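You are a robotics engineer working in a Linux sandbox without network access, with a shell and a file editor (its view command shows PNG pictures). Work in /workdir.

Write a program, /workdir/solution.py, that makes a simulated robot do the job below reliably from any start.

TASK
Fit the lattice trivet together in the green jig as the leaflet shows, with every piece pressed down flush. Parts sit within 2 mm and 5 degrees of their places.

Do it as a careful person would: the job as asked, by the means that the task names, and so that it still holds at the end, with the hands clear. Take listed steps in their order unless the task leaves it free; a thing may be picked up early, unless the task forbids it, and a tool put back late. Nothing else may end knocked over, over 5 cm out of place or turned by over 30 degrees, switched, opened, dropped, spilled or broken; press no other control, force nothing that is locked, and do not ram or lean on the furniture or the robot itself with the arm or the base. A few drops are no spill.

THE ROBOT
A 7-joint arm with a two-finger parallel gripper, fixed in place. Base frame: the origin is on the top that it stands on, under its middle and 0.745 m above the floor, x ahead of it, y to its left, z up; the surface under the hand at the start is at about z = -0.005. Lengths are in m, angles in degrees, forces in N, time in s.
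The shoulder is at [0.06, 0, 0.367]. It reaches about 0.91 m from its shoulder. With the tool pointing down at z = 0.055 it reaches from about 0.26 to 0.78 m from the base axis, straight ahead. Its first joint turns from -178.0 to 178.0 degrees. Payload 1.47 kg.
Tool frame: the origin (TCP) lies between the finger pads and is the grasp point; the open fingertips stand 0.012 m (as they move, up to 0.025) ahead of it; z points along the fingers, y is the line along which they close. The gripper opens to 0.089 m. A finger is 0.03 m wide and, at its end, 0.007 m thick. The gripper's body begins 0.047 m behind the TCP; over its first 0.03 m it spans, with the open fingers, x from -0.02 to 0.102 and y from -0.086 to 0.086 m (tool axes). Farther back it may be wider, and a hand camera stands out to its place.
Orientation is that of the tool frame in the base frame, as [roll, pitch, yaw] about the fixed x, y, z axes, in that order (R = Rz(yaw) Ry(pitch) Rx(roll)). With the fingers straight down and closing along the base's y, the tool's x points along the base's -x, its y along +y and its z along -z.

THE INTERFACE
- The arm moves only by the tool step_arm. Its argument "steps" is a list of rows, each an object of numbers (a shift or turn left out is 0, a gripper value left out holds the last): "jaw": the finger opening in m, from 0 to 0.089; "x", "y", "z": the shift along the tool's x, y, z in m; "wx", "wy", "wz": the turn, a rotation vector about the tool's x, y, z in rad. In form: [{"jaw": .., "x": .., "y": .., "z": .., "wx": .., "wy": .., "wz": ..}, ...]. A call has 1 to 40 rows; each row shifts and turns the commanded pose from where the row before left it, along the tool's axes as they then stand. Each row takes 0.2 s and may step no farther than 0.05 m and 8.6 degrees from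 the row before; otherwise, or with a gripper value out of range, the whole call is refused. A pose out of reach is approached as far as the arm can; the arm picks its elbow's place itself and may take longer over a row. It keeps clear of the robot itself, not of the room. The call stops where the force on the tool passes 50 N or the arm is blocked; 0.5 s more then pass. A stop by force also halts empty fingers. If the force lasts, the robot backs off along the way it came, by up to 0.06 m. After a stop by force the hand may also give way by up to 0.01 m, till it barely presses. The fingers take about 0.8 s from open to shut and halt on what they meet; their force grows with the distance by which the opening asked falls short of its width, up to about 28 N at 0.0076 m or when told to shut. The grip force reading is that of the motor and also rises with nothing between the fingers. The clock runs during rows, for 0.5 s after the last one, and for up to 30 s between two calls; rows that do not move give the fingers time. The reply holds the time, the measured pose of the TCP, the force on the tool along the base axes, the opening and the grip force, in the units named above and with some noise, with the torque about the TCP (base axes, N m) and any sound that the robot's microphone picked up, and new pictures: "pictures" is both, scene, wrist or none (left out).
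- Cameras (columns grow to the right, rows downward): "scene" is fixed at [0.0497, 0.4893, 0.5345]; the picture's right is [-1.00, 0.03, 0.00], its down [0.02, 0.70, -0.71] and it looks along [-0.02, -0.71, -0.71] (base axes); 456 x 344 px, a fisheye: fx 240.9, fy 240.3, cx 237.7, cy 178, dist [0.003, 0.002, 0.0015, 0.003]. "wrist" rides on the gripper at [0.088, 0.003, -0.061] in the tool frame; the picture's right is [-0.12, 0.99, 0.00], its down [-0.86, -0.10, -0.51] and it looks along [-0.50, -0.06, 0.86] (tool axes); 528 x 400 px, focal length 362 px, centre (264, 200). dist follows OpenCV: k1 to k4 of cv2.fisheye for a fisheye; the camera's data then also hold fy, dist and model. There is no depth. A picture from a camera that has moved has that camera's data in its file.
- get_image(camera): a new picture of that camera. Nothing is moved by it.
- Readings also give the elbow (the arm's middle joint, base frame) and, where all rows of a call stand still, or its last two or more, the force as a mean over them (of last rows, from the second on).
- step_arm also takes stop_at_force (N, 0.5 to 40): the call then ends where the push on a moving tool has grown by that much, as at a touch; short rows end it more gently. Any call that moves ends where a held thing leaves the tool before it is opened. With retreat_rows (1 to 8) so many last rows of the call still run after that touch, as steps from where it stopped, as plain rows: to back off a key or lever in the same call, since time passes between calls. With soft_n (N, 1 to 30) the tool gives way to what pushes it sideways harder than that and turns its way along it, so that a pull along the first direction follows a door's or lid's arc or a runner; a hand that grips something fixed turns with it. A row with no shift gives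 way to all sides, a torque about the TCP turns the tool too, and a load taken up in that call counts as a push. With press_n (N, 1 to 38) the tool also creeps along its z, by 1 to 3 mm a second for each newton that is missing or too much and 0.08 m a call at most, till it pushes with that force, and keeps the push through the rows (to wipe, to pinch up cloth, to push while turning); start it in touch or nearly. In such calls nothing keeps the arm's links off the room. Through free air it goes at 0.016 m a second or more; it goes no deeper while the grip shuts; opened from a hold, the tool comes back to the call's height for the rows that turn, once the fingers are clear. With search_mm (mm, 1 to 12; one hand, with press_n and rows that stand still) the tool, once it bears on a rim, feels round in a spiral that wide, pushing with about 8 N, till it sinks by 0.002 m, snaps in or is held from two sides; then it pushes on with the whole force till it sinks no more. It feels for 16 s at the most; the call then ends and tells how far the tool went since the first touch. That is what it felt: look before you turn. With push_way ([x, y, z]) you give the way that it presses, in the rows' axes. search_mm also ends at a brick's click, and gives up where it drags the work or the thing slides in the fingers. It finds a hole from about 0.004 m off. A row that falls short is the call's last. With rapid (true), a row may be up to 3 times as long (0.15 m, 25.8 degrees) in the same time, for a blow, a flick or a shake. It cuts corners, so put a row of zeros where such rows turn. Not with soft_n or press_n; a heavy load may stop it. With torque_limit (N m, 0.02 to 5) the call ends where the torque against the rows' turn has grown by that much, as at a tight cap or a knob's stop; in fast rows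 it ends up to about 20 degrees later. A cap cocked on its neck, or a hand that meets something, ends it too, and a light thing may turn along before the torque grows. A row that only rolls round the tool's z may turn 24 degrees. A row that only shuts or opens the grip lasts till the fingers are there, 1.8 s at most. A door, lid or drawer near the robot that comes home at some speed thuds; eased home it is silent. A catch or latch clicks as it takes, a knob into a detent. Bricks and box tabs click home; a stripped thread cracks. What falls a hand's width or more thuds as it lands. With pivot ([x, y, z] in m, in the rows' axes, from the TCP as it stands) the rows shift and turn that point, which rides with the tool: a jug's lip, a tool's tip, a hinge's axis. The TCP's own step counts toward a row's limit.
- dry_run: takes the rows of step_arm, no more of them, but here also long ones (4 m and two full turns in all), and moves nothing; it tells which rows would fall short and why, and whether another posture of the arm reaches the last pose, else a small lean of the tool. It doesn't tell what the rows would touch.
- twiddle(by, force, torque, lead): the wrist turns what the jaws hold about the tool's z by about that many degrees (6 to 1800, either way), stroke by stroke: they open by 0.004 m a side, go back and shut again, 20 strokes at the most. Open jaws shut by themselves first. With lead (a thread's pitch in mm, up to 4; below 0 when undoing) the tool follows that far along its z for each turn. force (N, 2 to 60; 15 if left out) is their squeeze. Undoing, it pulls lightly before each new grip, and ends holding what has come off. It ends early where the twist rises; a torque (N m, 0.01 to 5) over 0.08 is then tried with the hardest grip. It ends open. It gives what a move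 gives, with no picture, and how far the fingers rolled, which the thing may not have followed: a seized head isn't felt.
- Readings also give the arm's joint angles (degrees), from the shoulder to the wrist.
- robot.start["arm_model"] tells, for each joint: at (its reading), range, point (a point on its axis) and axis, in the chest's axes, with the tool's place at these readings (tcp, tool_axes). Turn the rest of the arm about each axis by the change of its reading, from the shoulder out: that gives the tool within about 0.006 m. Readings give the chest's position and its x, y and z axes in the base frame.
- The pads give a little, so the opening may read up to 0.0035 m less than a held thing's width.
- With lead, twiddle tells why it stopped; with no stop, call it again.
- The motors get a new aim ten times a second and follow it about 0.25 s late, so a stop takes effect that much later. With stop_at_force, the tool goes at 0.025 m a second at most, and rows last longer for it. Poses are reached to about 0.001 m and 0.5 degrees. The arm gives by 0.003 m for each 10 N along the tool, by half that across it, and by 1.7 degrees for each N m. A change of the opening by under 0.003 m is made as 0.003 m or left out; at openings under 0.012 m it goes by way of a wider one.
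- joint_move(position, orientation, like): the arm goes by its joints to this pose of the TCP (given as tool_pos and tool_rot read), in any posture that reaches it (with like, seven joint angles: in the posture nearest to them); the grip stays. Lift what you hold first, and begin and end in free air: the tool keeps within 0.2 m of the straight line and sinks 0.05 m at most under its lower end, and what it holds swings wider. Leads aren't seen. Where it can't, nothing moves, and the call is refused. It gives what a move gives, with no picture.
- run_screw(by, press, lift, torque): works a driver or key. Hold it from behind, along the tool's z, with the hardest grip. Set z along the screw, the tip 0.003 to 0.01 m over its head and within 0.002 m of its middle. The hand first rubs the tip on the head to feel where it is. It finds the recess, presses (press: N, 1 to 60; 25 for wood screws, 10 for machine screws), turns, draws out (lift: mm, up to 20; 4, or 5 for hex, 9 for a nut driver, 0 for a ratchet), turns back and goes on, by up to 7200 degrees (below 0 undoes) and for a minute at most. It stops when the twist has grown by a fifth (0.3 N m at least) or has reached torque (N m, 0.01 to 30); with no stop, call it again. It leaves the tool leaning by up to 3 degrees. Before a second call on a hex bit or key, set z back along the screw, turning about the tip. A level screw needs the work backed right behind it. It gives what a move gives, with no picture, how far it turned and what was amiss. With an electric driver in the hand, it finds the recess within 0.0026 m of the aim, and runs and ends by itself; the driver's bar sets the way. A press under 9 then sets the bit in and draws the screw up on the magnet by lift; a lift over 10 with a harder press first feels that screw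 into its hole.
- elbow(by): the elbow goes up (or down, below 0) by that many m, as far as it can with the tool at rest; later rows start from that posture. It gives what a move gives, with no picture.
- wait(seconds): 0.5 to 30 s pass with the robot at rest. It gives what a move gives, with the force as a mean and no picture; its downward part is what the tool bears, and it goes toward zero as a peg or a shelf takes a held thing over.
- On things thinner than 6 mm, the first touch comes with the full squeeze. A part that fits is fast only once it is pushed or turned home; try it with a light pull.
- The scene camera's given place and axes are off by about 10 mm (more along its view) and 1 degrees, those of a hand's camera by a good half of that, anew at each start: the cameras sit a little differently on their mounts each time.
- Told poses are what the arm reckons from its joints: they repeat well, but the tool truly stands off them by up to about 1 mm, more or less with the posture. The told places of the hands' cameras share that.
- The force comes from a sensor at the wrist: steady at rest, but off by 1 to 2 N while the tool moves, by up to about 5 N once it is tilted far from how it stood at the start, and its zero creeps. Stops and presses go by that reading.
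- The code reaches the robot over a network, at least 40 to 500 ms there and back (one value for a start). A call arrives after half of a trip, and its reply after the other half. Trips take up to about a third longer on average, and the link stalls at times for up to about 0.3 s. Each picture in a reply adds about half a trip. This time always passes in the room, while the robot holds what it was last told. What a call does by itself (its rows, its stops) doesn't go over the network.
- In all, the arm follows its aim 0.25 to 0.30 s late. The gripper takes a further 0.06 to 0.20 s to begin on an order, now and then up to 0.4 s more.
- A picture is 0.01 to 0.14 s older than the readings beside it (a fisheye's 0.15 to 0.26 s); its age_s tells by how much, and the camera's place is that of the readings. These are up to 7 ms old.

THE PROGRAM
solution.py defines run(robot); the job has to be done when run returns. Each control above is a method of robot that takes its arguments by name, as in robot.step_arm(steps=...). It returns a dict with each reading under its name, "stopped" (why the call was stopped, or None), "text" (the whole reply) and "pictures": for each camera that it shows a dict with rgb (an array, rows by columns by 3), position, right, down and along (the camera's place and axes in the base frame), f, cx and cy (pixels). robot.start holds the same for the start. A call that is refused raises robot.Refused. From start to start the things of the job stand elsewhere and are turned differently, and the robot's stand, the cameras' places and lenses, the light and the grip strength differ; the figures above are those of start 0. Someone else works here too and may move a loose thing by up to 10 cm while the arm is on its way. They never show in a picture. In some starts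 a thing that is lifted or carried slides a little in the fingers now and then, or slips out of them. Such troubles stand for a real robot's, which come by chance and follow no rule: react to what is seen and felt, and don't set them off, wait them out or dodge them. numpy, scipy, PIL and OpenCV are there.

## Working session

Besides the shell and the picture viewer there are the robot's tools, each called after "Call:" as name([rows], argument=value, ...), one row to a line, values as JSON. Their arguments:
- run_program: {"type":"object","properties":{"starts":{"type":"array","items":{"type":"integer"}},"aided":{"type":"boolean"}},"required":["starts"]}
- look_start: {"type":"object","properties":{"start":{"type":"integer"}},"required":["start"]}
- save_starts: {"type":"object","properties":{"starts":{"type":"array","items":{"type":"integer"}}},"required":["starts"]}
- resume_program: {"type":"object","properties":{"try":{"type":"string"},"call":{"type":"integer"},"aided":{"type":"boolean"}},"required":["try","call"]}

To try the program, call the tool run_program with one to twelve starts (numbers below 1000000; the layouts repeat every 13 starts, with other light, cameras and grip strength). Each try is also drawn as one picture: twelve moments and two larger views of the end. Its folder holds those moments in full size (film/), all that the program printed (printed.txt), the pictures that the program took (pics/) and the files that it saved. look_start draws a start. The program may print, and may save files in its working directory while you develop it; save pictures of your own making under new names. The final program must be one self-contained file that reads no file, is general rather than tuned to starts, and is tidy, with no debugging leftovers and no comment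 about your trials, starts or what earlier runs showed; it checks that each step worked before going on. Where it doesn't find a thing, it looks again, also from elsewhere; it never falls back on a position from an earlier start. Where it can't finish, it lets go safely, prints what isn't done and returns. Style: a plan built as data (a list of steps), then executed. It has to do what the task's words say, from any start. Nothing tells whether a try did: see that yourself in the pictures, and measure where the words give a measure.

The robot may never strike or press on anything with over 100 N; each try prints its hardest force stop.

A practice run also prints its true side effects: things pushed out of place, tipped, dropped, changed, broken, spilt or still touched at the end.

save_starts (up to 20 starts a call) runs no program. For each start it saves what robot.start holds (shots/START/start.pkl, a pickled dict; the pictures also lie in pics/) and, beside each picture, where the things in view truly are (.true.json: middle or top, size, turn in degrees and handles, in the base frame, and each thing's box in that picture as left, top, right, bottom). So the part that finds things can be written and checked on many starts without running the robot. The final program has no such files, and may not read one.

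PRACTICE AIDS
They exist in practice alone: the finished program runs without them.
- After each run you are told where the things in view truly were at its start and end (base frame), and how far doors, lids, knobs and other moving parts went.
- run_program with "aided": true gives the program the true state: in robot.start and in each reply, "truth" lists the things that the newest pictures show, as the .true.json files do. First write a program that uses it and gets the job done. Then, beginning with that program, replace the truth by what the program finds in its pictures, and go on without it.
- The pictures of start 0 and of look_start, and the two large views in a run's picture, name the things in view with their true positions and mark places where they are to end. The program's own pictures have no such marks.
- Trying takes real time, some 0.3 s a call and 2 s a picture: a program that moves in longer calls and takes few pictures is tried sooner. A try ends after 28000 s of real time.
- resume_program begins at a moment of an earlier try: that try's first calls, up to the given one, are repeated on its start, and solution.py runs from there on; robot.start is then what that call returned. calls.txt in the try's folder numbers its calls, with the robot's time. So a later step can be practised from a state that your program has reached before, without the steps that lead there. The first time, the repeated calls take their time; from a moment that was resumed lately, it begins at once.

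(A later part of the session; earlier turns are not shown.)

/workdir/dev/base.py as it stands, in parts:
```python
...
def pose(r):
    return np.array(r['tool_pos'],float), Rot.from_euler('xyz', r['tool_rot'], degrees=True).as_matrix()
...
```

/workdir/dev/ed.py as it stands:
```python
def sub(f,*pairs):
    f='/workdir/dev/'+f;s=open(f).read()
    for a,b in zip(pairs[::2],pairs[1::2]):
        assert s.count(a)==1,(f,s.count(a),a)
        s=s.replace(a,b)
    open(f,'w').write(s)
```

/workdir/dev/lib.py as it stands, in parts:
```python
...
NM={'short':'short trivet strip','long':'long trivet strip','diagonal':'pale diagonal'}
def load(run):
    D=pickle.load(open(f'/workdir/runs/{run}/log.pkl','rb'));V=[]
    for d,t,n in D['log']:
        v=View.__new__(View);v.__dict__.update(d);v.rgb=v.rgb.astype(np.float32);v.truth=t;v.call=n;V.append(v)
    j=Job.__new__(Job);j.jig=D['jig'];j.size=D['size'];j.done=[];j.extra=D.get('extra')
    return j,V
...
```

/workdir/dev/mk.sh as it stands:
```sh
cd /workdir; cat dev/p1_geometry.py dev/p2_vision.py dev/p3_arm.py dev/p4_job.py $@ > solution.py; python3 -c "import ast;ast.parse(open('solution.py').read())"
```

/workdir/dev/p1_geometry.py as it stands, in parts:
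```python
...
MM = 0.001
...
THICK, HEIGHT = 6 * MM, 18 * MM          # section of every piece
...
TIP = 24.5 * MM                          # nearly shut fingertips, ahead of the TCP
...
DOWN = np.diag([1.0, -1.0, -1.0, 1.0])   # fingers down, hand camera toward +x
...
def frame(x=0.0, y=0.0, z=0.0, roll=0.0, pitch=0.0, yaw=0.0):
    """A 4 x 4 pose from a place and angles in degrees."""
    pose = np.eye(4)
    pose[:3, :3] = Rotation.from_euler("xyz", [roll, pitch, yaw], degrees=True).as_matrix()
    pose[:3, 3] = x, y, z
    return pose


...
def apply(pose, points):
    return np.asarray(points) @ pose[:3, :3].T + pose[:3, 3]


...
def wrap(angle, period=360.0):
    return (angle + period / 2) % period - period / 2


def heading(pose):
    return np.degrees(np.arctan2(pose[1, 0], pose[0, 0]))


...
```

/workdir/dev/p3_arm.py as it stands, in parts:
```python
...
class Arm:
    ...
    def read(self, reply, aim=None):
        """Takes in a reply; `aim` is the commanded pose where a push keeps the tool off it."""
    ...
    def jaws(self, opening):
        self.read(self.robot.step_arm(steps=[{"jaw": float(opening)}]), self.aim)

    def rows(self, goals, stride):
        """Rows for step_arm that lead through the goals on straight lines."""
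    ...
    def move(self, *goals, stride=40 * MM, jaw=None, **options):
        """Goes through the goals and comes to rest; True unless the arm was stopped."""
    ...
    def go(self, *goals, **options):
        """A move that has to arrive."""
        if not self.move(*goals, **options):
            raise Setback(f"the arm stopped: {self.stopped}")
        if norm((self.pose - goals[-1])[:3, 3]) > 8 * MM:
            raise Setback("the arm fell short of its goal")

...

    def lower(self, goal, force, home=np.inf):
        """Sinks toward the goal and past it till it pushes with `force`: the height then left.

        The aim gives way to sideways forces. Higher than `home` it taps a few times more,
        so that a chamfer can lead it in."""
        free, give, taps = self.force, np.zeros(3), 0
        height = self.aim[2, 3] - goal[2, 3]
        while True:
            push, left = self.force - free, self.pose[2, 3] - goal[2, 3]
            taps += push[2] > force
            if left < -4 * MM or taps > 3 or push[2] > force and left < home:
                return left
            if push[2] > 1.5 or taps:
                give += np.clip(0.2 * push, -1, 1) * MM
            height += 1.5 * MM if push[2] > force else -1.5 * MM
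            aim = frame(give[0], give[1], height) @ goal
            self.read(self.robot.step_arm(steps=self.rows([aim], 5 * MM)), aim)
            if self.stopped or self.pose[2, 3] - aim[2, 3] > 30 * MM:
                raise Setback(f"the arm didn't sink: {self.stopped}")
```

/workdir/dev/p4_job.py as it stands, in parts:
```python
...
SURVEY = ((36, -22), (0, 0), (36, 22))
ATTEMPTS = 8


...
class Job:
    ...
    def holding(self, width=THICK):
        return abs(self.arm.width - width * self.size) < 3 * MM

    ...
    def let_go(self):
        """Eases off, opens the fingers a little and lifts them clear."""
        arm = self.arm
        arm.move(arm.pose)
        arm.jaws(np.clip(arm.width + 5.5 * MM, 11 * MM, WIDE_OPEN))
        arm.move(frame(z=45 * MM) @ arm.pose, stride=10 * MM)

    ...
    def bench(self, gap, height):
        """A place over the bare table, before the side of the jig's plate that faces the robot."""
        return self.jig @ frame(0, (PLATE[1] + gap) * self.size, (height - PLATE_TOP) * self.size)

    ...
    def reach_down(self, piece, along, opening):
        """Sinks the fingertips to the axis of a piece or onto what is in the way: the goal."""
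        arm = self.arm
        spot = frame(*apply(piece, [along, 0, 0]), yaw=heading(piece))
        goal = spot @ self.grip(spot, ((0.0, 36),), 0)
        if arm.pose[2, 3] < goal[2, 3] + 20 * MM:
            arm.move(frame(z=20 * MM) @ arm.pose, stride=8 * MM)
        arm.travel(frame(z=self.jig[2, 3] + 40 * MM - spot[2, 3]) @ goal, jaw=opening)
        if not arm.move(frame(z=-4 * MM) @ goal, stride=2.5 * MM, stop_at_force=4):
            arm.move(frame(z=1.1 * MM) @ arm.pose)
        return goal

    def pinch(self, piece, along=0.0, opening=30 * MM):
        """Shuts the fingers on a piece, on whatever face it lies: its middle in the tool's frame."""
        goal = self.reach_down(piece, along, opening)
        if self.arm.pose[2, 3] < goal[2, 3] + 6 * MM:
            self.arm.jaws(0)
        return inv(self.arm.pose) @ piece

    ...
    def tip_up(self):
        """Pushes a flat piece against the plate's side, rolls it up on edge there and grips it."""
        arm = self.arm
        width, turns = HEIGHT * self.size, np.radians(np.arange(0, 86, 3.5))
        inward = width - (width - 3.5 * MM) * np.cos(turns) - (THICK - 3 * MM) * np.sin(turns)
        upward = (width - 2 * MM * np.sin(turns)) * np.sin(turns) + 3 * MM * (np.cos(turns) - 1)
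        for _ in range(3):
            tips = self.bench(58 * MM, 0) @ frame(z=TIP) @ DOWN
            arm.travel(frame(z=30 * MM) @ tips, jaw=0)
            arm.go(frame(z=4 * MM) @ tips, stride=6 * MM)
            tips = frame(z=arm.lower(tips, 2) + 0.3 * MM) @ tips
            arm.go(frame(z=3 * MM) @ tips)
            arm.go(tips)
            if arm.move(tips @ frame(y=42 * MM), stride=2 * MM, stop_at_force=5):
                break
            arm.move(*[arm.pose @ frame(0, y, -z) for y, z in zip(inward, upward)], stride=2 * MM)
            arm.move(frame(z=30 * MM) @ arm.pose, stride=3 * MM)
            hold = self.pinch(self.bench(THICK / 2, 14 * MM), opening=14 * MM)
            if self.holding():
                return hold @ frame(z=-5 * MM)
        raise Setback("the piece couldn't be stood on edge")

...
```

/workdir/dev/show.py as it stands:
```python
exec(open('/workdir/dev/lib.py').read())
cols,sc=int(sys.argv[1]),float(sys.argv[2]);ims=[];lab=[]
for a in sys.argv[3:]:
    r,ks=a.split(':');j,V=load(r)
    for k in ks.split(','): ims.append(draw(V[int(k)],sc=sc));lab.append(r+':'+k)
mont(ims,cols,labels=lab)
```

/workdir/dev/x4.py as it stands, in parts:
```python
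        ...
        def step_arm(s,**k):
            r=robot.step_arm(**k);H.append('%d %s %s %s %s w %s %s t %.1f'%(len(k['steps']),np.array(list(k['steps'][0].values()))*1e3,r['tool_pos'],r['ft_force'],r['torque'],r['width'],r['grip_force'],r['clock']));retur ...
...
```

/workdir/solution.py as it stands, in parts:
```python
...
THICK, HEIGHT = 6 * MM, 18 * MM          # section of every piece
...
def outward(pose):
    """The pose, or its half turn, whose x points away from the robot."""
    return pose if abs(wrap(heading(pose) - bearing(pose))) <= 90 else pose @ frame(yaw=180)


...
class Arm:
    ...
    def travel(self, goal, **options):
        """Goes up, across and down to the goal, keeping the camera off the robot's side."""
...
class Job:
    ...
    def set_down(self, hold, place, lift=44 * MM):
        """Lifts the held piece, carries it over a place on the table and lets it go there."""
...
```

```bash
cd /workdir && cat > dev/o.sh <<'E'
# condensed log: sh dev/o.sh RUN [pattern of first line] [lines]
sed -n "/${2:-===== short strip 1}/,\$p" /workdir/runs/$1/out.txt | grep -v 'pressF\|^END\|  seat \|lower tip_up\|measure grasp' | sed 's/^ view \([0-9]*\) .*/v\1/; s/array//g; s/  */ /g; s/ off .* call/ call/; s/the commanded pose.*//' | awk '/^v[0-9]/{printf "%s ",$0;next}{print}' | head -${3:-40} | cut -c1-170
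E
sh dev/o.sh 027_start5 INJECT 36; echo; sh dev/o.sh 027_start8 INJECT 50
```

```text
 INJECT 0.2586684421347354 call 50
short strip 1: the arm stopped: injected drop
v13  measure seated short [-1.06 0.63 0.41 0.04 -0.12] sup 0.44 ends 0.16 n 112 TRUE [-193.4 123.9 -4.3] yaw -77 tilt 89
v14 v15 v16  stray (([ 91.3 , 192.23, 4.52]), ([ 0. , -4.33, 11.83]), 'TRUE [-14.8 5.2 1.4] yaw 1 tilt 89')
 pinch [-0.09 -0.64 36.78] [180. 4.33 -0.18] w 0.0297 call 69
 pinch [34.62 -0.02 30.42] [180. 4.43 -0.08] w 0.0297 call 73
 pinch [-34.81 0.15 36.84] [179.9 4.43 0.41] w 0.0297 call 77
 pinch [60.4 -0.03 16.98] [-179.9 4.23 -0.17] w 0.0173 call 81
 lower set_down 2 left 6.6 call 86
v17  side 1
 !! 101 stopped in row 18: the force on the tool passed its limit at 50 N (the readings are from after the stop); the 
 pinch [-0.6 0.55 24.31] [-179.8 0.1 -0.14] w 0.0 call 106
 pinch [-0. 0.7 24.61] [180. 0.1 -0.14] w 0.006 call 121
 tipped call 121
 lower set_down 2 left -0.2 call 131
v18  measure upright short [-3.76 1.35 -0.11 0. 0.19] sup 0.67 ends 0.34 n 112 TRUE [-9.5 0.3 -0.3] yaw 0 tilt 0
short strip 1: the piece isn't seen standing on the table
v19  measure seated short [-0.69 0.86 0.07 -0.04 -0.18] sup 0.41 ends 0.06 n 112 TRUE [-120.3 34.8 -11.7] yaw -89 tilt 0
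v20 v21 v22  stray (([ -3.88, 119.71, -6.23]), ([ 0. , -1.86, 0.12]), 'TRUE [-9.2 1.2 3.3] yaw 0 tilt 0')
 pinch [-0.62 -1.56 24.32] [-179.8 1.86 0.14] w 0.0055 call 156
 lower set_down 2 left -2.1 call 167
v23  measure upright short [-0.06 -1.3 -0.07 0. -2.89] sup 0.29 ends 0.19 n 112 TRUE [-8.5 -1.1 -0.3] yaw 3 tilt 0
short strip 1: the piece isn't seen standing on the table
v24  measure seated short [-0.64 0.72 0.09 -0.02 -0.22] sup 0.43 ends 0.06 n 112 TRUE [-116.9 39.5 -11.8] yaw -89 tilt 0
v25 v26 v27  stray (([ 2.22, 115.23, -6.06]), ([ 0. , -2.04, 0.3 ]), 'TRUE [-10.7 2.2 3.2] yaw 0 tilt 0')
 pinch [-0.24 -0.58 24.37] [179.8 2.04 -0.15] w 0.0055 call 192
 lower set_down 2 left -1.9 call 203
v28  measure upright short [-0.31 -1.55 -0.05 0. 0.21] sup 0.65 ends 0.34 n 112 TRUE [-9.2 0.8 -0.3] yaw 0 tilt 0
short strip 1: the piece isn't seen standing on the table
v29  measure seated short [-0.68 0.84 0.05 -0.04 -0.21] sup 0.45 ends 0.09 n 112 TRUE [-117.9 38.5 -11.7] yaw -89 tilt 0
v30 v31 v32  stray (([ 1.74, 116.86, -7.57]), ([ 0. , -1.1 , 0.35]), 'TRUE [-11.1 1.7 4.6] yaw 0 tilt 0')
 pinch [ 0.07 -1.65 25.67] [-179.9 1.2 0.11] w 0.0055 call 228
 lower set_down 2 left -4.1 call 241
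v33  measure upright short [-2. -1.76 0.11 0. 0.15] sup 0.68 ends 0.38 n 112 TRUE [-8.6 0.1 -0.5] yaw 0 tilt 0
short strip 1: the piece isn't seen standing on the table
Stopped: short strip 1 couldn't be fitted. Not done: short strip 1, short strip 2, short strip 3, long strip 1, long strip 2, long strip 3, diagonal 1, diagonal 2, diagon

 INJECT 0.8981632617475 call 47
short strip 1: the arm stopped: injected drop
v12  measure seated short [-0.7 -1.26 -0.06 -0. 0.68] sup 0.41 ends 0.12 n 112 TRUE [ 1.7 -5.9 0. ] yaw -0 tilt 90
v13 v14 v15  stray (([-57.43, -10.9 , 6.31]), ([ 0. , 2.71, -90.18]), 'TRUE [-9.9 -0.7 2. ] yaw 1 tilt 90')
 pinch [-0.38 -0.49 25.69] [180. -2.71 -0.07] w 0.018 call 67
 lower set_down 2 left 0.8 call 76
v16  side -1
 pinch [ 0.15 0.32 27.21] [-180. -0.2 -0.16] w 0.0165 call 86
 !! 87 stopped in row 4: the held thing left the tool; 
short strip 1: the arm stopped: stopped in row 4: the held thing left the tool; 
v17  measure seated short [-1.25 0.88 0.09 -0.02 0.01] sup 0.44 ends 0.12 n 112 TRUE [-119. 40.1 -17.1] yaw -87 tilt 90
v18 v19 v20  stray (([ -7.63, 120.6 , -6.59]), ([ 0. , -1.34, 3.58]), 'TRUE [-2.3 -0.3 -1.6] yaw -0 tilt 90')
 pinch [-1.03 -1.1 24.79] [-179.9 1.34 0.07] w 0.0165 call 106
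 !! 107 stopped in row 1: the held thing left the tool; 
short strip 1: the arm stopped: stopped in row 1: the held thing left the tool; 
v21  measure seated short [-1.37 0.96 0.08 -0.01 -0. ] sup 0.43 ends 0.12 n 112 TRUE [-128.9 40.2 -17.1] yaw -85 tilt 90
v22 v23 v24  stray (([ -6.75, 129.87, -6.17]), ([ 0. , -1.09, 4.89]), 'TRUE [-3. 0.6 -2. ] yaw 1 tilt 90')
 pinch [-0.89 -0.6 20.47] [-179.9 1.09 0.26] w 0.0 call 125
 pinch [35.17 -0.22 20.41] [-179.9 1.19 -0.14] w 0.0 call 129
 pinch [-35.15 -0.06 20.37] [180. 1.09 -0.15] w 0.0 call 133
 pinch [60.01 0. 20.18] [-180. 0.89 -0.15] w 0.0 call 137
 pinch [-59.57 -0.13 20.88] [179.9 1.19 0.35] w 0.0 call 141
 lower draw_clear 5 left 0.8 call 147
 lower draw_clear 3 left 0.1 call 152
 drawn call 153
short strip 1: there was no room for the fingers beside it
v25  measure seated short [-1.52 0.9 0.07 -0.02 -0.03] sup 0.44 ends 0.12 n 112 TRUE [-172.9 102.6 -17. ] yaw -87 tilt 90
v26 v27 v28  stray (([ 58.13, 173.45, -3.62]), ([ 0. , -0.1 , 3.33]), 'TRUE [-5.4 1.3 -4.6] yaw 0 tilt 90')
 pinch [-0.71 -0.09 19.92] [179.7 -0. 0.31] w 0.0177 call 171
 lower set_down 2 left 5.4 call 177
v29  side -1
 pinch [-0.7 -0.79 26.81] [-179.8 0.1 -0.06] w 0.0171 call 187
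 lower set_down 2 left 0.2 call 196
 pinch [ 0.61 -0.38 23.21] [-179.9 -0. 0.24] w 0.0177 call 203
 lower set_down 2 left -0.2 call 213
 pinch [-2.2 1.27 27.03] [179.6 -0.1 0.44] w 0.0 call 231
 pinch [-2.47 0.86 26.54] [180. -0.1 0.24] w 0.0 call 246
 pinch [-2.54 0.5 27.24] [-179.9 -0.1 0.24] w 0.0 call 261
short strip 1: the piece couldn't be stood on edge
Stopped: short strip 1 couldn't be fitted. Not done: short strip 1, short strip 2, short strip 3, long strip 1, long strip 2, long strip 3, diagonal 1, diagonal 2, diagon
cpu 11.330704007
```

```bash
cd /workdir && sed -n '83,88p' runs/027_start8/calls.txt | cut -c1-300; ls runs/027_start8; grep -m1 -o "the commanded pose now lies.*" runs/026_start7/*.txt | head -2; grep "lower tip_up" runs/027*/out.txt | cut -c10-130; sh dev/o.sh 027_start0 INJECT 70 | grep -v "measure seated\|press \|measure insert"
```

```text
83 141.3 s step_arm
84 146.4 s step_arm
85 147.8 s step_arm
86 149.0 s step_arm
87 150.1 s step_arm
88 151.5 s step_arm
calls.txt
film
film.png
log.pkl
out.txt
pics
printed.txt
solution.py
runs/026_start7/out.txt:the commanded pose now lies on the r
start0/out.txt:  lower tip_up 2 left -0.4 off [0.05 0.34] F [-0.69  0.15  2.4 ] T [ 0.07 -0.01  0.  ] call 127
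start0/out.txt:  lower tip_up 2 left -0.4 off [ 0.2  -0.37] F [-0.43 -0.47  2.4 ] T [0.13 0.09 0.02] call 393
start0/out.txt:  lower tip_up 2 left -0.5 off [0.53 0.01] F [-1.4  -0.01  4.9 ] T [0.11 0.12 0.02] call 408
start0/out.txt:  lower tip_up 2 left -0.3 off [-0.   -0.46] F [-0.53 -0.37  3.2 ] T [0.11 0.09 0.03] call 423
start2/out.txt:  lower tip_up 2 left 0.2 off [ 0.63 -0.33] F [-1.21  0.07  2.6 ] T [ 0.06 -0.04  0.01] call 91
start2/out.txt:  lower tip_up 2 left -0.2 off [ 0.1  -0.08] F [-0.41  0.96  3.7 ] T [-0.04  0.15  0.01] call 336
start5/out.txt:  lower tip_up 2 left 0.3 off [ 0.22 -0.75] F [-0.77  0.29  2.7 ] T [0.03 0.03 0.01] call 97
start5/out.txt:  lower tip_up 2 left 0.3 off [ 0.15 -0.44] F [-1.78  0.3   5.4 ] T [ 0.09  0.09 -0.01] call 112
start7/out.txt:  lower tip_up 2 left 0.2 off [-0.01  0.16] F [-2.23  1.06  5.1 ] T [ 0.02 -0.   -0.01] call 195
start8/out.txt:  lower tip_up 2 left -0.1 off [-0.07 -0.22] F [-1.59  1.09  4.9 ] T [ 0.03  0.12 -0.04] call 222
start8/out.txt:  lower tip_up 2 left 0.0 off [ 0.34 -0.97] F [-0.63  0.68  3.9 ] T [ 0.    0.13 -0.01] call 237
start8/out.txt:  lower tip_up 2 left 0.0 off [-0.12  0.29] F [-1.41  0.87  5.1 ] T [ 0.02  0.12 -0.03] call 252
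 INJECT 0.3153163542955292 call 50
short strip 1: the arm stopped: injected drop
v14 v15 v16  stray (([137.31, 108.97, -2.96]), ([ 0. , -6.37, -19.68]), 'TRUE [-9. 1.2 3.7] yaw 1 tilt 95')
 pinch [ 1.34 -0.37 28.96] [180. 6.37 0.08] w 0.0184 call 70
 lower set_down 2 left -2.9 call 81
v17  side -1
 pinch [ 0.39 0.04 26.91] [-179.8 0.1 0.1] w 0.018 call 91
 lower set_down 2 left -0.3 call 102
 pinch [ 0.23 -0.29 23.01] [-179.7 -0.1 0. ] w 0.0184 call 109
 lower set_down 2 left -0.1 call 118
 pinch [-0.93 0.87 25.27] [179.9 -0.3 -0.2] w 0.0065 call 136
 tipped call 136
 lower set_down 2 left -0.4 call 146
v18  measure upright short [ 2.08 1.74 -0.02 0. 0.16] sup 0.59 ends 0.28 n 112 TRUE [ 7.6 -0.1 -0.2] yaw 0 tilt 0
short strip 1: the piece isn't seen standing on the table
v20 v21 v22  stray (([ 11.71, 128.02, -3.95]), ([ 0. , -1.4 , 0.11]), 'TRUE [-2. 1.2 0.7] yaw 0 tilt 0')
 pinch [-0.21 -1.44 20.75] [-179.9 1.4 -0.1] w 0.006 call 170
 lower set_down 2 left 0.6 call 179
v23  measure upright short [-1.01 0.11 -0.28 0. 0.12] sup 0.88 ends 0.72 n 112 TRUE [ 0.5 -0.8 0. ] yaw 0 tilt 0
v24  hold [ 0.42 0. 14.8 ] [180. -0.2 0. ] w 0.006 27.4 call 191
 lower feel 4.5 left 0.2 call 205
===== short strip 2 call 215
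v27  measure upright short [-0.05 -0.94 0.02 0. -1.24] sup 0.72 ends 0.00 n 96 TRUE [38.5 98.6 -0.4] yaw 12 tilt 0
 measure upright short [ 0.09 0.88 -0.39 0. 0.01] sup 0.93 ends 0.88 n 112 TRUE [ 0.2 -0.3 0. ] yaw -0 tilt 0
 measure upright short [ 0.18 0.34 -0.25 0. 0.84] sup 0.81 ends 0.59 n 112 TRUE [-0.3 -0.7 -0.1] yaw 0 tilt 0
v28 v29 v30 v31  hold [ 0.48 0. 15.25] [180. 0.3 0. ] w 0.006 27.1 call 233
 INJECT 0.09132521431402774 call 234
short strip 2: the arm stopped: injected drop
v33 v34 v35  stray (([240.89, 118.44, 5.58]), ([ 0. , -3.62, 3.5 ]), 'TRUE [-11.3 0.9 1.8] yaw 1 tilt 90')
 pinch [ 0.56 0.1 36.22] [-179.9 3.72 0.21] w 0.0304 call 253
 pinch [34.9 -0.36 24.12] [-179.6 3.62 -0.18] w 0.0184 call 258
 lower set_down 2 left 0.7 call 267
v36  side -1
 !! 277 stopped in row 1: the held thing left the tool; 
 pinch [-0.38 0.39 27.31] [-179.8 -0. 0.1] w 0.0 call 277
short strip 2: the fingers shut to 0.0 mm
v38 v39 v40  stray (([ -2.56, 139.05, -10.7 ]), ([ 0. , -0.02, 0.58]), 'TRUE [-5.1 0.3 1.4] yaw -0 tilt 90')
 pinch [-1.33 -0.57 24.4 ] [179.8 0.02 0.02] w 0.0184 call 296
 lower set_down 2 left -1.9 call 307
v41  side -1
 !! 317 stopped in row 1: the held thing left the tool; 
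 pinch [ 0.05 0.01 27.31] [179.8 -0. -0.2] w 0.0 call 317
short strip 2: the fingers shut to 0.0 mm
v43 v44 v45  stray (([ -0.13, 139.04, -10.86]), ([ 0. , 0.18, -0.32]), 'TRUE [-3.6 0. 1.6] yaw 1 tilt 90')
 pinch [ 0.4 -0.89 24.26] [180. 0.02 -0.08] w 0.0184 call 336
 lower set_down 2 left -1.6 call 347
v46  side -1
 pinch [ 0.59 0.09 22.51] [179.9 0.1 -0.1] w 0.0184 call 357
 lower set_down 2 left 0.1 call 367
 pinch [ 0.16 -0.04 22.71] [-179.9 -0. 0.2] w 0.0184 call 374
 lower set_down 2 left -0.1 call 384
 pinch [ 0.03 -0.47 23.88] [-179.9 0.1 0.4] w 0.0 call 402
 pinch [-0.16 0.14 23.98] [-179.7 -0. 0.2] w 0.0 call 417
 pinch [-1. 1.8 24.27] [179.8 -0.1 0.1] w 0.0065 call 432
 tipped call 432
 lower set_down 2 left 0.2 call 442
v47  measure upright short [ 4.65 2.45 -0.46 0. 0.27] sup 0.97 ends 0.91 n 112 TRUE [ 0. -0.4 0.2] yaw -0 tilt 0
v48  hold [-0.33 0. 14.77] [180. 0. 0.] w 0.006 27.2 call 454
 lower feel 4.5 left 0.4 call 471
```

```bash
cd /workdir && cat > dev/tv.py <<'E'
# truth of displaced pieces in the jig frame for given views: tv.py RUN kind v1,v2
exec(open('/workdir/dev/lib.py').read())
j,V=load(sys.argv[1]);print('size',j.size,'wall',96*j.size)
for k in sys.argv[3].split(','):
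    print(k,[((apply(inv(j.jig),t['centre'])*1e3).round(1).tolist(),round(wrap(t['yaw']-heading(j.jig))),t.get('tilt')) for t in V[int(k)].truth if t['name']==NM[sys.argv[2]]])
E
python3 dev/tv.py 027_start0 short 17,36,41,46; python3 dev/tv.py 027_start8 short 16,22,23,24,25,26,29; python3 dev/show.py 2 1.2 027_start0:36,46
```

```text
size 1.0118500509262682 wall 97.13760488892174
17 [([-6.5, 126.2, -9.3], -180, 90), ([238.0, 141.1, 6.7], -162, 0), ([228.5, 89.6, 6.7], -161, 0)]
36 [([-53.0, 0.0, 9.7], -90, 0), ([-8.5, 127.4, -9.3], 179, 90), ([228.4, 87.6, 6.7], -164, 0)]
41 [([-53.0, 0.0, 9.7], -90, 0), ([-4.5, 127.1, -9.3], -180, 90), ([228.4, 87.6, 6.7], -164, 0)]
46 [([-53.0, 0.0, 9.7], -90, 0), ([-3.5, 127.0, -9.3], -180, 90), ([228.4, 87.6, 6.7], -164, 0)]
size 0.9785317927228929 wall 93.93905210139772
16 [([242.3, 247.2, 6.8], 164, 0), ([-10.7, 122.3, -8.2], 179, 90), ([210.6, 164.3, 6.8], 164, 0)]
22 [([242.3, 247.2, 6.8], 164, 0), ([-9.7, 130.2, -8.2], -175, 90), ([210.6, 164.3, 6.8], 164, 0)]
23 [([242.3, 247.2, 6.8], 164, 0), ([-9.7, 130.2, -8.2], -175, 90), ([210.6, 164.3, 6.8], 164, 0)]
24 [([242.3, 247.2, 6.8], 164, 0), ([-9.7, 130.2, -8.2], -175, 90), ([210.6, 164.3, 6.8], 164, 0)]
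25 [([242.3, 247.2, 6.8], 164, 0), ([52.7, 174.4, -8.2], -177, 90), ([210.6, 164.3, 6.8], 164, 0)]
26 [([242.3, 247.2, 6.8], 164, 0), ([52.7, 174.4, -8.2], -177, 90), ([210.6, 164.3, 6.8], 164, 0)]
29 [([242.3, 247.2, 6.8], 164, 0), ([-5.6, 122.7, -8.2], 179, 90), ([210.6, 164.3, 6.8], 164, 0)]
```

View /tmp/m.png

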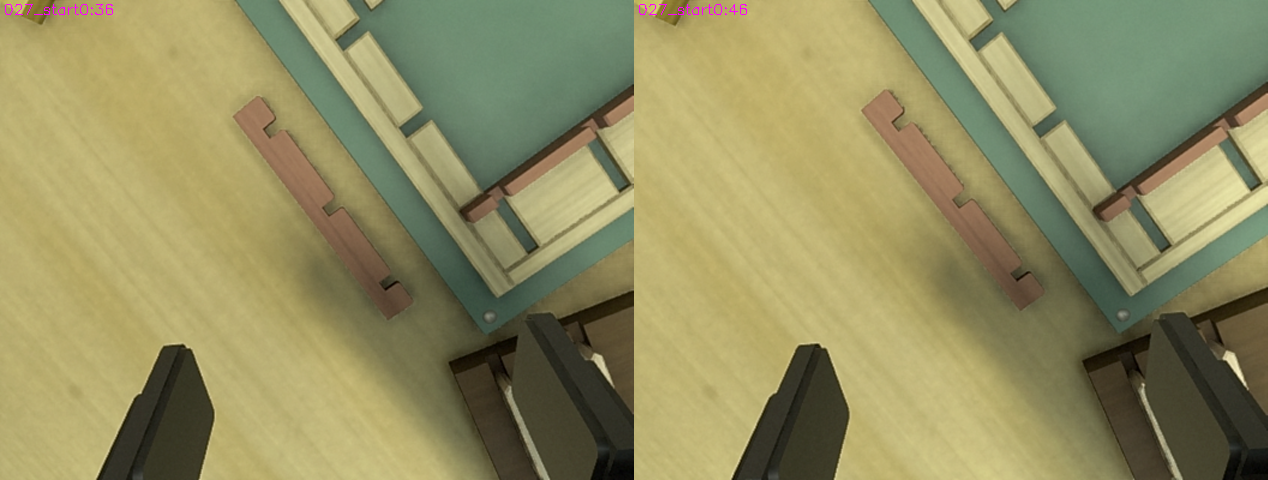

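```bash
cd /workdir && python3 - <<'E'
exec(open('/workdir/dev/ed.py').read())
sub('p3_arm.py','''    def lower(self''','''    def shove(self, goals, force):
        """Goes through the goals while it pushes with `force` along the tool's y."""
        self.read(self.robot.step_arm(steps=self.rows(goals, 5 * MM), press_n=force, push_way=[0, 1, 0]))

    def lower(self''')
sub('p4_job.py','''        inward = width - (width - 3.5 * MM) * np.cos(turns) - (THICK - 3 * MM) * np.sin(turns)
''','''        inward = (width - 3 * MM) * (1 - np.cos(turns)) - THICK / 2 * np.sin(turns)
''','''            if arm.move(tips @ frame(y=42 * MM), stride=2 * MM, stop_at_force=5):
                break
            arm.move(*[arm.pose @ frame(0, y, -z) for y, z in zip(inward, upward)], stride=2 * MM)
''','''            arm.shove([arm.pose] * 16, SHOVE)
            arm.shove([arm.pose @ frame(0, y, -z) for y, z in zip(inward, upward)], SHOVE)
''','ATTEMPTS = 8','ATTEMPTS = 8\nSHOVE = 6')
E
cat > dev/x6.py <<'E'


def run(robot):
    np.set_printoptions(suppress=True,precision=1,linewidth=200)
    robot.start['pictures']=robot.get_image(camera='wrist')['pictures']
    job=Job(robot);arm=job.arm;job.jig=np.array(JIG);job.size=SIZE
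    B=job.bench(0,0);global SHOVE
    sh=arm.shove
    def shove(g,f):
        sh(g,f);print('  ',apply(inv(B)@arm.pose,[0,0,TIP])[1:]*1e3,(B[:3,:3].T@arm.force)[1:],arm.stopped,end='')
    arm.shove=shove
    pi=job.pinch
    def pinch(*a,**k):
        r=pi(*a,**k);print(' w',arm.width);return r
    job.pinch=pinch
    job.let_go()
    for SHOVE in VAR:
        print('F',SHOVE)
        try: job.tip_up()
        except Setback as e: print(e);break
        arm.go(frame(z=.003)@arm.pose,job.bench(.02,.003)@frame(roll=-28)@frame(z=.013+TIP)@DOWN,stride=.006);arm.jaws(.012);arm.move(arm.pose@frame(z=-.04),stride=.004)
E
cat > dev/mkx.sh <<'E'
# mkx.sh RUN xfile "conf"
cd /workdir; python3 -c "
import pickle;D=pickle.load(open('runs/$1/log.pkl','rb'));print('JIG=',D['jig'].tolist(),';SIZE=',D['size'],';ERR=',D['error'].tolist(),';$3',sep='')" > /tmp/c.py; sh dev/mk.sh $2 /tmp/c.py
E
sh dev/mkx.sh 027_start8 dev/x6.py "VAR=[6,6,4,4,9,9,6,4,9]"
```

```text
(no output)
```

Call:
resume_program(try="027_start8", call=213)

```text
start 8: the program ran to its end; ended at 599 s after 99 calls; force stops 1, the hardest at 50 N; side effects: none; picture: runs/028_start8/film.png
truly, at the start (base frame, m): short trivet strip middle [0.731, -0.035, 0.014], turned 171.0 degrees; long trivet strip middle [0.776, -0.272, 0.014], turned -11.0 degrees; short trivet strip middle [0.715, -0.078, 0.014], turned 171.0 degrees; long trivet strip middle [0.767, -0.315, 0.014], turned -11.0 degrees; short trivet strip middle [0.709, -0.121, 0.014], turned 171.0 degrees; long trivet strip middle [0.758, -0.358, 0.014], turned -11.0 degrees; pale diagonal middle [0.277, -0.113, 0.014], turned -14.0 degrees; pale diagonal middle [0.266, -0.156, 0.014], turned -14.0 degrees; pale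 diagonal middle [0.256, -0.199, 0.014], turned -14.0 degrees; pale diagonal middle [0.245, -0.242, 0.014], turned -14.0 degrees; diagonal holder middle [0.261, -0.177, 0.004], turned 166.0 degrees; short strip holder middle [0.715, -0.078, 0.004], turned 171.0 degrees; leaflet middle [0.455, -0.529, 0.122], turned -173.0 degrees
truly, at the end (base frame, m): short trivet strip middle [0.731, -0.035, 0.014], turned 171.0 degrees; long trivet strip middle [0.776, -0.272, 0.014], turned -11.0 degrees; short trivet strip middle [0.517, -0.202, -0.001], turned 7.0 degrees; long trivet strip middle [0.767, -0.315, 0.014], turned -11.0 degrees; short trivet strip middle [0.709, -0.121, 0.014], turned 171.0 degrees; long trivet strip middle [0.758, -0.358, 0.014], turned -11.0 degrees; pale diagonal middle [0.277, -0.113, 0.014], turned -14.0 degrees; pale diagonal middle [0.266, -0.156, 0.014], turned -14.0 degrees; pale diagonal middle [0.256, -0.199, 0.014], turned -14.0 degrees; pale diagonal middle [0.245, -0.242, 0.014], turned -14.0 degrees; short strip holder middle [0.715, -0.078, 0.004], turned 171.0 degrees; diagonal holder middle [0.261, -0.177, 0.004], turned 166.0 degrees; long strip holder middle [0.767, -0.315, 0.004], turned 169.0 degrees; leaflet middle [0.455, -0.529, 0.122], turned -173.0 degrees
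F 6
   [24.9  0.1] [6.2 3. ] None   [16.6 16.6] [4.7 8.3] None w 0.0061
F 6
   [24.8 -0.1] [6.2 2.3] None   [20.6 13.2] [-0.7 -0.3] stopped in row 18: the force on the tool passed its limit at 50 N (the readings are from after the stop); the commanded pose is now the measured one w 0.0
   [24.7  0.2] [6.3 2.8] None   [13.  13.4] [0.5 0.4] None w 0.0061
F 4
   [26.   0.3] [-0.   0.1] None   [20.8 14. ] [6.4 5. ] None w 0.0
   [26.7  0.1] [-0.   0.2] None   [-5.3 13.6] [ 0.1 -0.1] None w 0.0
   [26.1  0.5] [-0.1  0.1] None   [20.  14.7] [5.1 5.3] None w 0.0
the piece couldn't be stood on edge
```

```bash
cd /workdir && grep -B3 "passed its limit" runs/027_start2/out.txt | cut -c1-140; cat > dev/x7.py <<'E'


def run(robot):
    np.set_printoptions(suppress=True,precision=1,linewidth=200)
    robot.start['pictures']=robot.get_image(camera='wrist')['pictures']
    job=Job(robot);arm=job.arm;job.jig=np.array(JIG);job.size=SIZE;arm.mount_error=np.array(ERR)
    B=job.bench(0,0);job.let_go()
    def truth():
        arm.travel(job.bench(.03,.12)@DOWN,jaw=.088)
        r=robot.get_image(camera='wrist');t=min((x for x in r['truth'] if NAME in x['name']),key=lambda x:norm(x['centre']-B[:3,3]));return apply(inv(B),t['centre'])*1e3,t['tilt'],t
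    for F,gap,dl,vp,step,n in VAR:
      out=[]
      for _ in range(n):
        w,turns=HEIGHT*job.size,np.radians(np.arange(0,89,step))
        inward=(w-1.4*MM)*(1-np.cos(turns))-(THICK-dl*MM)*np.sin(turns)
        upward=(w-vp*MM)*np.sin(turns)
        tips=job.bench(50*MM,0)@frame(z=TIP)@DOWN
        arm.travel(frame(z=30*MM)@tips,jaw=0);arm.go(frame(z=3*MM)@tips,stride=6*MM)
        tips=frame(z=arm.lower(tips,2)+gap*MM)@tips
        arm.go(frame(z=3*MM)@tips);arm.go(tips)
        arm.shove([arm.pose]*20,F);y0=apply(inv(B)@arm.pose,[0,0,TIP])[1:]*1e3
        ok=arm.move(*[arm.pose@frame(0,y,-z) for y,z in zip(inward,upward)],stride=5*MM);st='' if ok else arm.stopped[11:17]
        f=(B[:3,:3].T@arm.force)[1:]
        arm.move(frame(z=30*MM)@arm.pose,stride=3*MM)
        c,tilt,t=truth()
        if abs(tilt-90)>80 and c[2]<12:
            out.append('ok'+st+'(%.0f,%.0f)'%tuple(f))
            job.pinch(job.bench(THICK/2,14*MM)@frame(x=c[0]*MM),opening=14*MM)
            arm.go(frame(z=.003)@arm.pose,job.bench(.02,.003)@frame(roll=-28)@frame(z=.013+TIP)@DOWN,stride=.006);arm.jaws(.012);arm.move(arm.pose@frame(z=-.04),stride=.004)
        else:
            out.append('FAIL%s%s%s%s'%(st,y0,c,tilt))
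            if c[2]>4 or c[1]>25 or abs(c[0])>25: job.set_down(job.pinch(outward(frame(*t['centre'],yaw=t['yaw']))),job.bench(30*MM,THICK/2))
      print(F,gap,dl,vp,step,*out)
E
sh dev/mkx.sh 027_start8 dev/x7.py 'NAME=\"short trivet\";VAR=[(6,.3,1,2,4,6),(6,.3,2.5,3,4,6),(9,.3,2,3,4,6),(6,1,2,3,4,6),(6,.3,2,2.5,8,6)]'; tail -1 solution.py | cut -c300-
```

```text
  lower feel 4.5 left -0.4 off [0.28 0.13] F [-1.9  -1.01  6.3 ] T [-0.03  0.07  0.  ] call 233
 view 33 call 238 t 460.2 [-33.9, 39.5, -15.7, 105.9, 15.6, 37.6, 38.4]
  measure seated short [ 0.37  0.6  -0.15  0.06 -0.18] sup 0.88 ends 0.66 n 93 TRUE [-0.1 -1.4 -0.2] yaw -1 tilt 0
   !! 241 stopped in row 6: the force on the tool passed its limit at 50 N (the readings are from after the stop); the c
03387355535, -0.001675823044155557], [-0.003913900522296658, 0.9999860247498558, 0.0035541085637107723, -0.006357895198641177], [-0.004076087493240771, -0.0035700596827879755, 0.9999853199845533, 0.004516142557059294], [0.0, 0.0, 0.0, 1.0]];NAME="short trivet";VAR=[(6,.3,1,2,4,6),(6,.3,2.5,3,4,6),(9,.3,2,3,4,6),(6,1,2,3,4,6),(6,.3,2,2.5,8,6)]
```

Call:
resume_program(try="027_start8", call=213, aided=true)

```text
start 8: the program crashed; ended at 456 s after 33 calls; force stops 0; side effects: none; picture: runs/029_start8/film.png
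truly, at the start (base frame, m): short trivet strip middle [0.731, -0.035, 0.014], turned 171.0 degrees; long trivet strip middle [0.776, -0.272, 0.014], turned -11.0 degrees; short trivet strip middle [0.715, -0.078, 0.014], turned 171.0 degrees; long trivet strip middle [0.767, -0.315, 0.014], turned -11.0 degrees; short trivet strip middle [0.709, -0.121, 0.014], turned 171.0 degrees; long trivet strip middle [0.758, -0.358, 0.014], turned -11.0 degrees; pale diagonal middle [0.277, -0.113, 0.014], turned -14.0 degrees; pale diagonal middle [0.266, -0.156, 0.014], turned -14.0 degrees; pale diagonal middle [0.256, -0.199, 0.014], turned -14.0 degrees; pale diagonal middle [0.245, -0.242, 0.014], turned -14.0 degrees; diagonal holder middle [0.261, -0.177, 0.004], turned 166.0 degrees; short strip holder middle [0.715, -0.078, 0.004], turned 171.0 degrees; leaflet middle [0.455, -0.529, 0.122], turned -173.0 degrees
truly, at the end (base frame, m): short trivet strip middle [0.731, -0.035, 0.014], turned 171.0 degrees; long trivet strip middle [0.776, -0.272, 0.014], turned -11.0 degrees; short trivet strip middle [0.515, -0.197, -0.001], turned 7.0 degrees; long trivet strip middle [0.767, -0.315, 0.014], turned -11.0 degrees; short trivet strip middle [0.709, -0.121, 0.014], turned 171.0 degrees; long trivet strip middle [0.758, -0.358, 0.014], turned -11.0 degrees; pale diagonal middle [0.277, -0.113, 0.014], turned -14.0 degrees; pale diagonal middle [0.266, -0.156, 0.014], turned -14.0 degrees; pale diagonal middle [0.256, -0.199, 0.014], turned -14.0 degrees; pale diagonal middle [0.245, -0.242, 0.014], turned -14.0 degrees; short strip holder middle [0.715, -0.078, 0.004], turned 171.0 degrees; diagonal holder middle [0.261, -0.177, 0.004], turned 166.0 degrees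; long strip holder middle [0.767, -0.315, 0.004], turned 169.0 degrees; leaflet middle [0.455, -0.529, 0.122], turned -173.0 degrees
Traceback (most recent call last):
  File "solution.py", line 1018, in run
    if c[2]>4 or c[1]>25 or abs(c[0])>25: job.set_down(job.pinch(outward(frame(*t['centre'],yaw=t['yaw']))),job.bench(30*MM,THICK/2))
                                          ~~~~~~~~~~~~^^^^^^^^^^^^^^^^^^^^^^^^^^^^^^^^^^^^^^^^^^^^^^^^^^^^^^^^^^^^^^^^^^^^^^^^^^^^^^^
  File "solution.py", line 892, in set_down
    raise Setback(f"the fingers shut to {arm.width / MM:.1f} mm")
<run_path>.Setback: the fingers shut to 0.0 mm
```

```bash
cd /workdir && python3 - <<'E'
exec(open('/workdir/dev/ed.py').read())
sub('p4_job.py','''        if not arm.move(frame(z=-4 * MM) @ goal, stride=2.5 * MM, stop_at_force=4):
            arm.move(frame(z=1.1 * MM) @ arm.pose)
        return goal
''','''        arm.move(frame(z=MM) @ goal, stride=2.5 * MM, stop_at_force=4)
        left = arm.lower(goal, 2)
        arm.move(frame(z=0.6 * MM) @ arm.pose)
        return left
''','''or onto what is in the way: the goal."""''','''or onto what is in the way: the height left."""''','''        goal = self.reach_down(piece, along, opening)
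        if self.arm.pose[2, 3] < goal[2, 3] + 6 * MM:
''','''        if self.reach_down(piece, along, opening) < 5 * MM:
''')
sub('x7.py',"out.append('ok'+st+'(%.0f,%.0f)'%tuple(f))","print('ok'+st+'(%.0f,%.0f)'%tuple(f),end=' ')","out.append('FAIL%s%s%s%s'%(st,y0,c,tilt))","print('FAIL%s%s%s%s%s'%(st,y0,f,c,tilt),end=' ')","print(F,gap,dl,vp,step,*out)","print('<-',F,gap,dl,vp,step)","c[2]>4 or c[1]>25 or abs(c[0])>25","c[2]>4 or c[1]>25")
E
sh dev/mkx.sh 027_start8 dev/x7.py 'NAME=\"short trivet\";VAR=[(6,.3,1,2,4,5),(6,.3,2.5,3,4,5),(9,.3,2,3,4,5),(6,1,2,3,4,5),(6,.3,2,2.5,8,5)]'
```

```text
(no output)
```

Call:
resume_program(try="027_start8", call=213, aided=true)

```text
start 8: the program crashed; ended at 512 s after 58 calls; force stops 0; side effects: none; picture: runs/030_start8/film.png
truly, at the start (base frame, m): short trivet strip middle [0.731, -0.035, 0.014], turned 171.0 degrees; long trivet strip middle [0.776, -0.272, 0.014], turned -11.0 degrees; short trivet strip middle [0.715, -0.078, 0.014], turned 171.0 degrees; long trivet strip middle [0.767, -0.315, 0.014], turned -11.0 degrees; short trivet strip middle [0.709, -0.121, 0.014], turned 171.0 degrees; long trivet strip middle [0.758, -0.358, 0.014], turned -11.0 degrees; pale diagonal middle [0.277, -0.113, 0.014], turned -14.0 degrees; pale diagonal middle [0.266, -0.156, 0.014], turned -14.0 degrees; pale diagonal middle [0.256, -0.199, 0.014], turned -14.0 degrees; pale diagonal middle [0.245, -0.242, 0.014], turned -14.0 degrees; diagonal holder middle [0.261, -0.177, 0.004], turned 166.0 degrees; short strip holder middle [0.715, -0.078, 0.004], turned 171.0 degrees; leaflet middle [0.455, -0.529, 0.122], turned -173.0 degrees
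truly, at the end (base frame, m): 
ok(-0,2) ok(2,4) Traceback (most recent call last):
  File "<frozen runpy>", line 203, in _run_module_as_main
  File "<frozen runpy>", line 88, in _run_code
  File "solution.py", line 1011, in run
    c,tilt,t=truth()
             ~~~~~^^
  File "solution.py", line 996, in truth
    r=robot.get_image(camera='wrist');t=min((x for x in r['truth'] if NAME in x['name']),key=lambda x:norm(x['centre']-B[:3,3]));return apply(inv(B),t['centre'])*1e3,t['tilt'],t
                                        ~~~^^^^^^^^^^^^^^^^^^^^^^^^^^^^^^^^^^^^^^^^^^^^^^^^^^^^^^^^^^^^^^^^^^^^^^^^^^^^^^^^^^^^^
ValueError: min() iterable argument is empty
```

```bash
cd /workdir && python3 - <<'E'
exec(open('/workdir/dev/ed.py').read())
s=open('dev/x7.py').read()
a=s.index("        arm.travel(job.bench(.03,.12)");b=s.index("    for F,gap")
s=s[:a]+'''        for d,roll in ((.3,15),(.3,-15),(.4,0),(.4,30)):
            arm.travel(job.bench(.02,0)@frame(roll=roll)@frame(z=d-.06,pitch=-10)@DOWN,jaw=.088)
            L=[x for x in robot.get_image(camera='wrist')['truth'] if NAME in x['name'] and norm(x['centre']-B[:3,3])<.12]
            if L: t=min(L,key=lambda x:norm(x['centre']-B[:3,3]));return apply(inv(B),t['centre'])*1e3,t['tilt'],t
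'''+s[b:]
open('dev/x7.py','w').write(s)
E
sh dev/mkx.sh 027_start8 dev/x7.py 'NAME=\"short trivet\";VAR=[(6,.3,1,2,4,6),(6,.3,2.5,3,4,6),(9,.3,2,3,4,6),(6,1,2,3,4,6),(6,.3,2,2.5,8,6)]'
```

```text
(no output)
```

Call:
resume_program(try="027_start8", call=213, aided=true)

```text
start 8: the program crashed; ended at 572 s after 91 calls; force stops 0; side effects: none; picture: runs/031_start8/film.png
truly, at the start (base frame, m): short trivet strip middle [0.731, -0.035, 0.014], turned 171.0 degrees; long trivet strip middle [0.776, -0.272, 0.014], turned -11.0 degrees; short trivet strip middle [0.715, -0.078, 0.014], turned 171.0 degrees; long trivet strip middle [0.767, -0.315, 0.014], turned -11.0 degrees; short trivet strip middle [0.709, -0.121, 0.014], turned 171.0 degrees; long trivet strip middle [0.758, -0.358, 0.014], turned -11.0 degrees; pale diagonal middle [0.277, -0.113, 0.014], turned -14.0 degrees; pale diagonal middle [0.266, -0.156, 0.014], turned -14.0 degrees; pale diagonal middle [0.256, -0.199, 0.014], turned -14.0 degrees; pale diagonal middle [0.245, -0.242, 0.014], turned -14.0 degrees; diagonal holder middle [0.261, -0.177, 0.004], turned 166.0 degrees; short strip holder middle [0.715, -0.078, 0.004], turned 171.0 degrees; leaflet middle [0.455, -0.529, 0.122], turned -173.0 degrees
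truly, at the end (base frame, m): 
FAIL[24.7 -0.1][ 0.2 -0.1][6.9 6.2 9.5]31 ok(4,6) ok(1,3) Traceback (most recent call last):
  File "<frozen runpy>", line 203, in _run_module_as_main
  File "<frozen runpy>", line 88, in _run_code
  File "solution.py", line 1013, in run
    c,tilt,t=truth()
    ^^^^^^^^
TypeError: cannot unpack non-iterable NoneType object
```

```bash
cd /workdir && python3 -c "
import cv2,glob
f=sorted(glob.glob('runs/031_start8/pics/*wrist.png'))[-4:-2]
import numpy as np
cv2.imwrite('/tmp/m.png',np.hstack([cv2.imread(x) for x in f]))"
```

```text
(no output)
```

View /tmp/m.png

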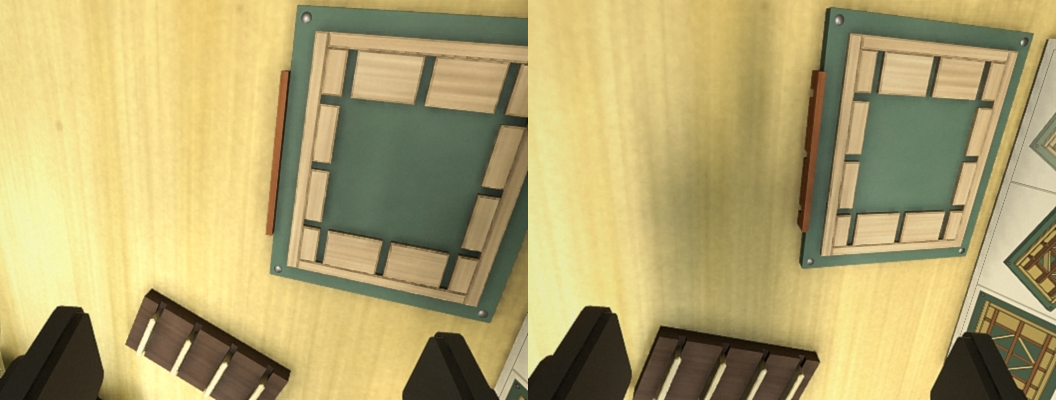

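```bash
cd /workdir && python3 - <<'E'
s=open('dev/x7.py').read()
a=s.index("        c,tilt,t=truth()");b=s.index("      print('<-'")
s=s[:a]+'''        job.pinch(job.bench(THICK/2,13*MM),opening=16*MM)
        if job.holding():
            print('ok'+st+'(%.0f,%.0f)'%tuple(f),end=' ')
            arm.move(frame(z=.003)@arm.pose,job.bench(.02,.003)@frame(roll=-28)@frame(z=.013+TIP)@DOWN,stride=.006);arm.jaws(.012);arm.move(arm.pose@frame(z=-.04),stride=.004)
        else:
            print('FAIL%s%s%s w%.0f'%(st,y0,f,arm.width*1e3),end=' ');job.let_go();r=truth()
            if r:
                c,tilt,t=r;print(c,tilt,end=' ')
                try:
                    if c[2]>4 or c[1]>25: job.set_down(job.pinch(outward(frame(*t['centre'],yaw=t['yaw']))),job.bench(30*MM,THICK/2))
                except Setback as e: print(e);job.let_go()
'''+s[b:]
open('dev/x7.py','w').write(s)
E
sh dev/mkx.sh 027_start8 dev/x7.py 'NAME=\"short trivet\";VAR=[(6,.3,1,2,4,7),(6,.3,2.5,3,4,7),(9,.3,2,3,4,7),(6,1,2,3,4,7),(6,.3,2,2.5,8,7)]'
```

```text
(no output)
```

Call:
resume_program(try="027_start8", call=213, aided=true)

```text
start 8: the program ran to its end; ended at 1906 s after 690 calls; force stops 1, the hardest at 50 N; side effects: none; picture: runs/032_start8/film.png
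truly, at the start (base frame, m): short trivet strip middle [0.731, -0.035, 0.014], turned 171.0 degrees; long trivet strip middle [0.776, -0.272, 0.014], turned -11.0 degrees; short trivet strip middle [0.715, -0.078, 0.014], turned 171.0 degrees; long trivet strip middle [0.767, -0.315, 0.014], turned -11.0 degrees; short trivet strip middle [0.709, -0.121, 0.014], turned 171.0 degrees; long trivet strip middle [0.758, -0.358, 0.014], turned -11.0 degrees; pale diagonal middle [0.277, -0.113, 0.014], turned -14.0 degrees; pale diagonal middle [0.266, -0.156, 0.014], turned -14.0 degrees; pale diagonal middle [0.256, -0.199, 0.014], turned -14.0 degrees; pale diagonal middle [0.245, -0.242, 0.014], turned -14.0 degrees; diagonal holder middle [0.261, -0.177, 0.004], turned 166.0 degrees; short strip holder middle [0.715, -0.078, 0.004], turned 171.0 degrees; leaflet middle [0.455, -0.529, 0.122], turned -173.0 degrees
truly, at the end (base frame, m): short trivet strip middle [0.731, -0.035, 0.014], turned 171.0 degrees; long trivet strip middle [0.776, -0.272, 0.014], turned -11.0 degrees; short trivet strip middle [0.508, -0.185, -0.001], turned 7.0 degrees; long trivet strip middle [0.767, -0.315, 0.014], turned -11.0 degrees; short trivet strip middle [0.709, -0.121, 0.014], turned 171.0 degrees; long trivet strip middle [0.758, -0.358, 0.014], turned -11.0 degrees; pale diagonal middle [0.277, -0.113, 0.014], turned -14.0 degrees; pale diagonal middle [0.266, -0.156, 0.014], turned -14.0 degrees; pale diagonal middle [0.256, -0.199, 0.014], turned -14.0 degrees; pale diagonal middle [0.245, -0.242, 0.014], turned -14.0 degrees; short strip holder middle [0.715, -0.078, 0.004], turned 171.0 degrees; diagonal holder middle [0.261, -0.177, 0.004], turned 166.0 degrees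; long strip holder middle [0.767, -0.315, 0.004], turned 169.0 degrees; leaflet middle [0.455, -0.529, 0.122], turned -173.0 degrees
ok(0,3) ok(2,4) ok(1,3) ok(0,3) ok(-0,2) ok(1,2) ok(-0,3) <- 6 0.3 1 2 4
ok(2,5) ok(4,7) ok(4,8) ok(1,4) ok(2,5) ok(2,5) ok(4,8) <- 6 0.3 2.5 3 4
ok(3,8) ok(2,5) FAILrow 15[24.6  0.5][-0.8 -0.2] w0 [21.7 12.6  3.5] 90 ok(4,8) ok(4,8) ok(4,8) ok(4,8) <- 9 0.3 2 3 4
ok(2,5) ok(4,6) ok(3,5) ok(2,5) ok(1,4) ok(2,5) ok(3,5) <- 6 1 2 3 4
ok(3,6) ok(3,5) FAIL[19.8  0.2][4.3 0.2] w16 [45.7 -6.3 15.5] 90 the fingers shut to 0.0 mm
FAIL[15.4  0.2][-0.  -0.1] w0 [ 46.  -21.4  20.5] 90 ok(2,5) ok(3,5) ok(2,5) <- 6 0.3 2 2.5 8
```

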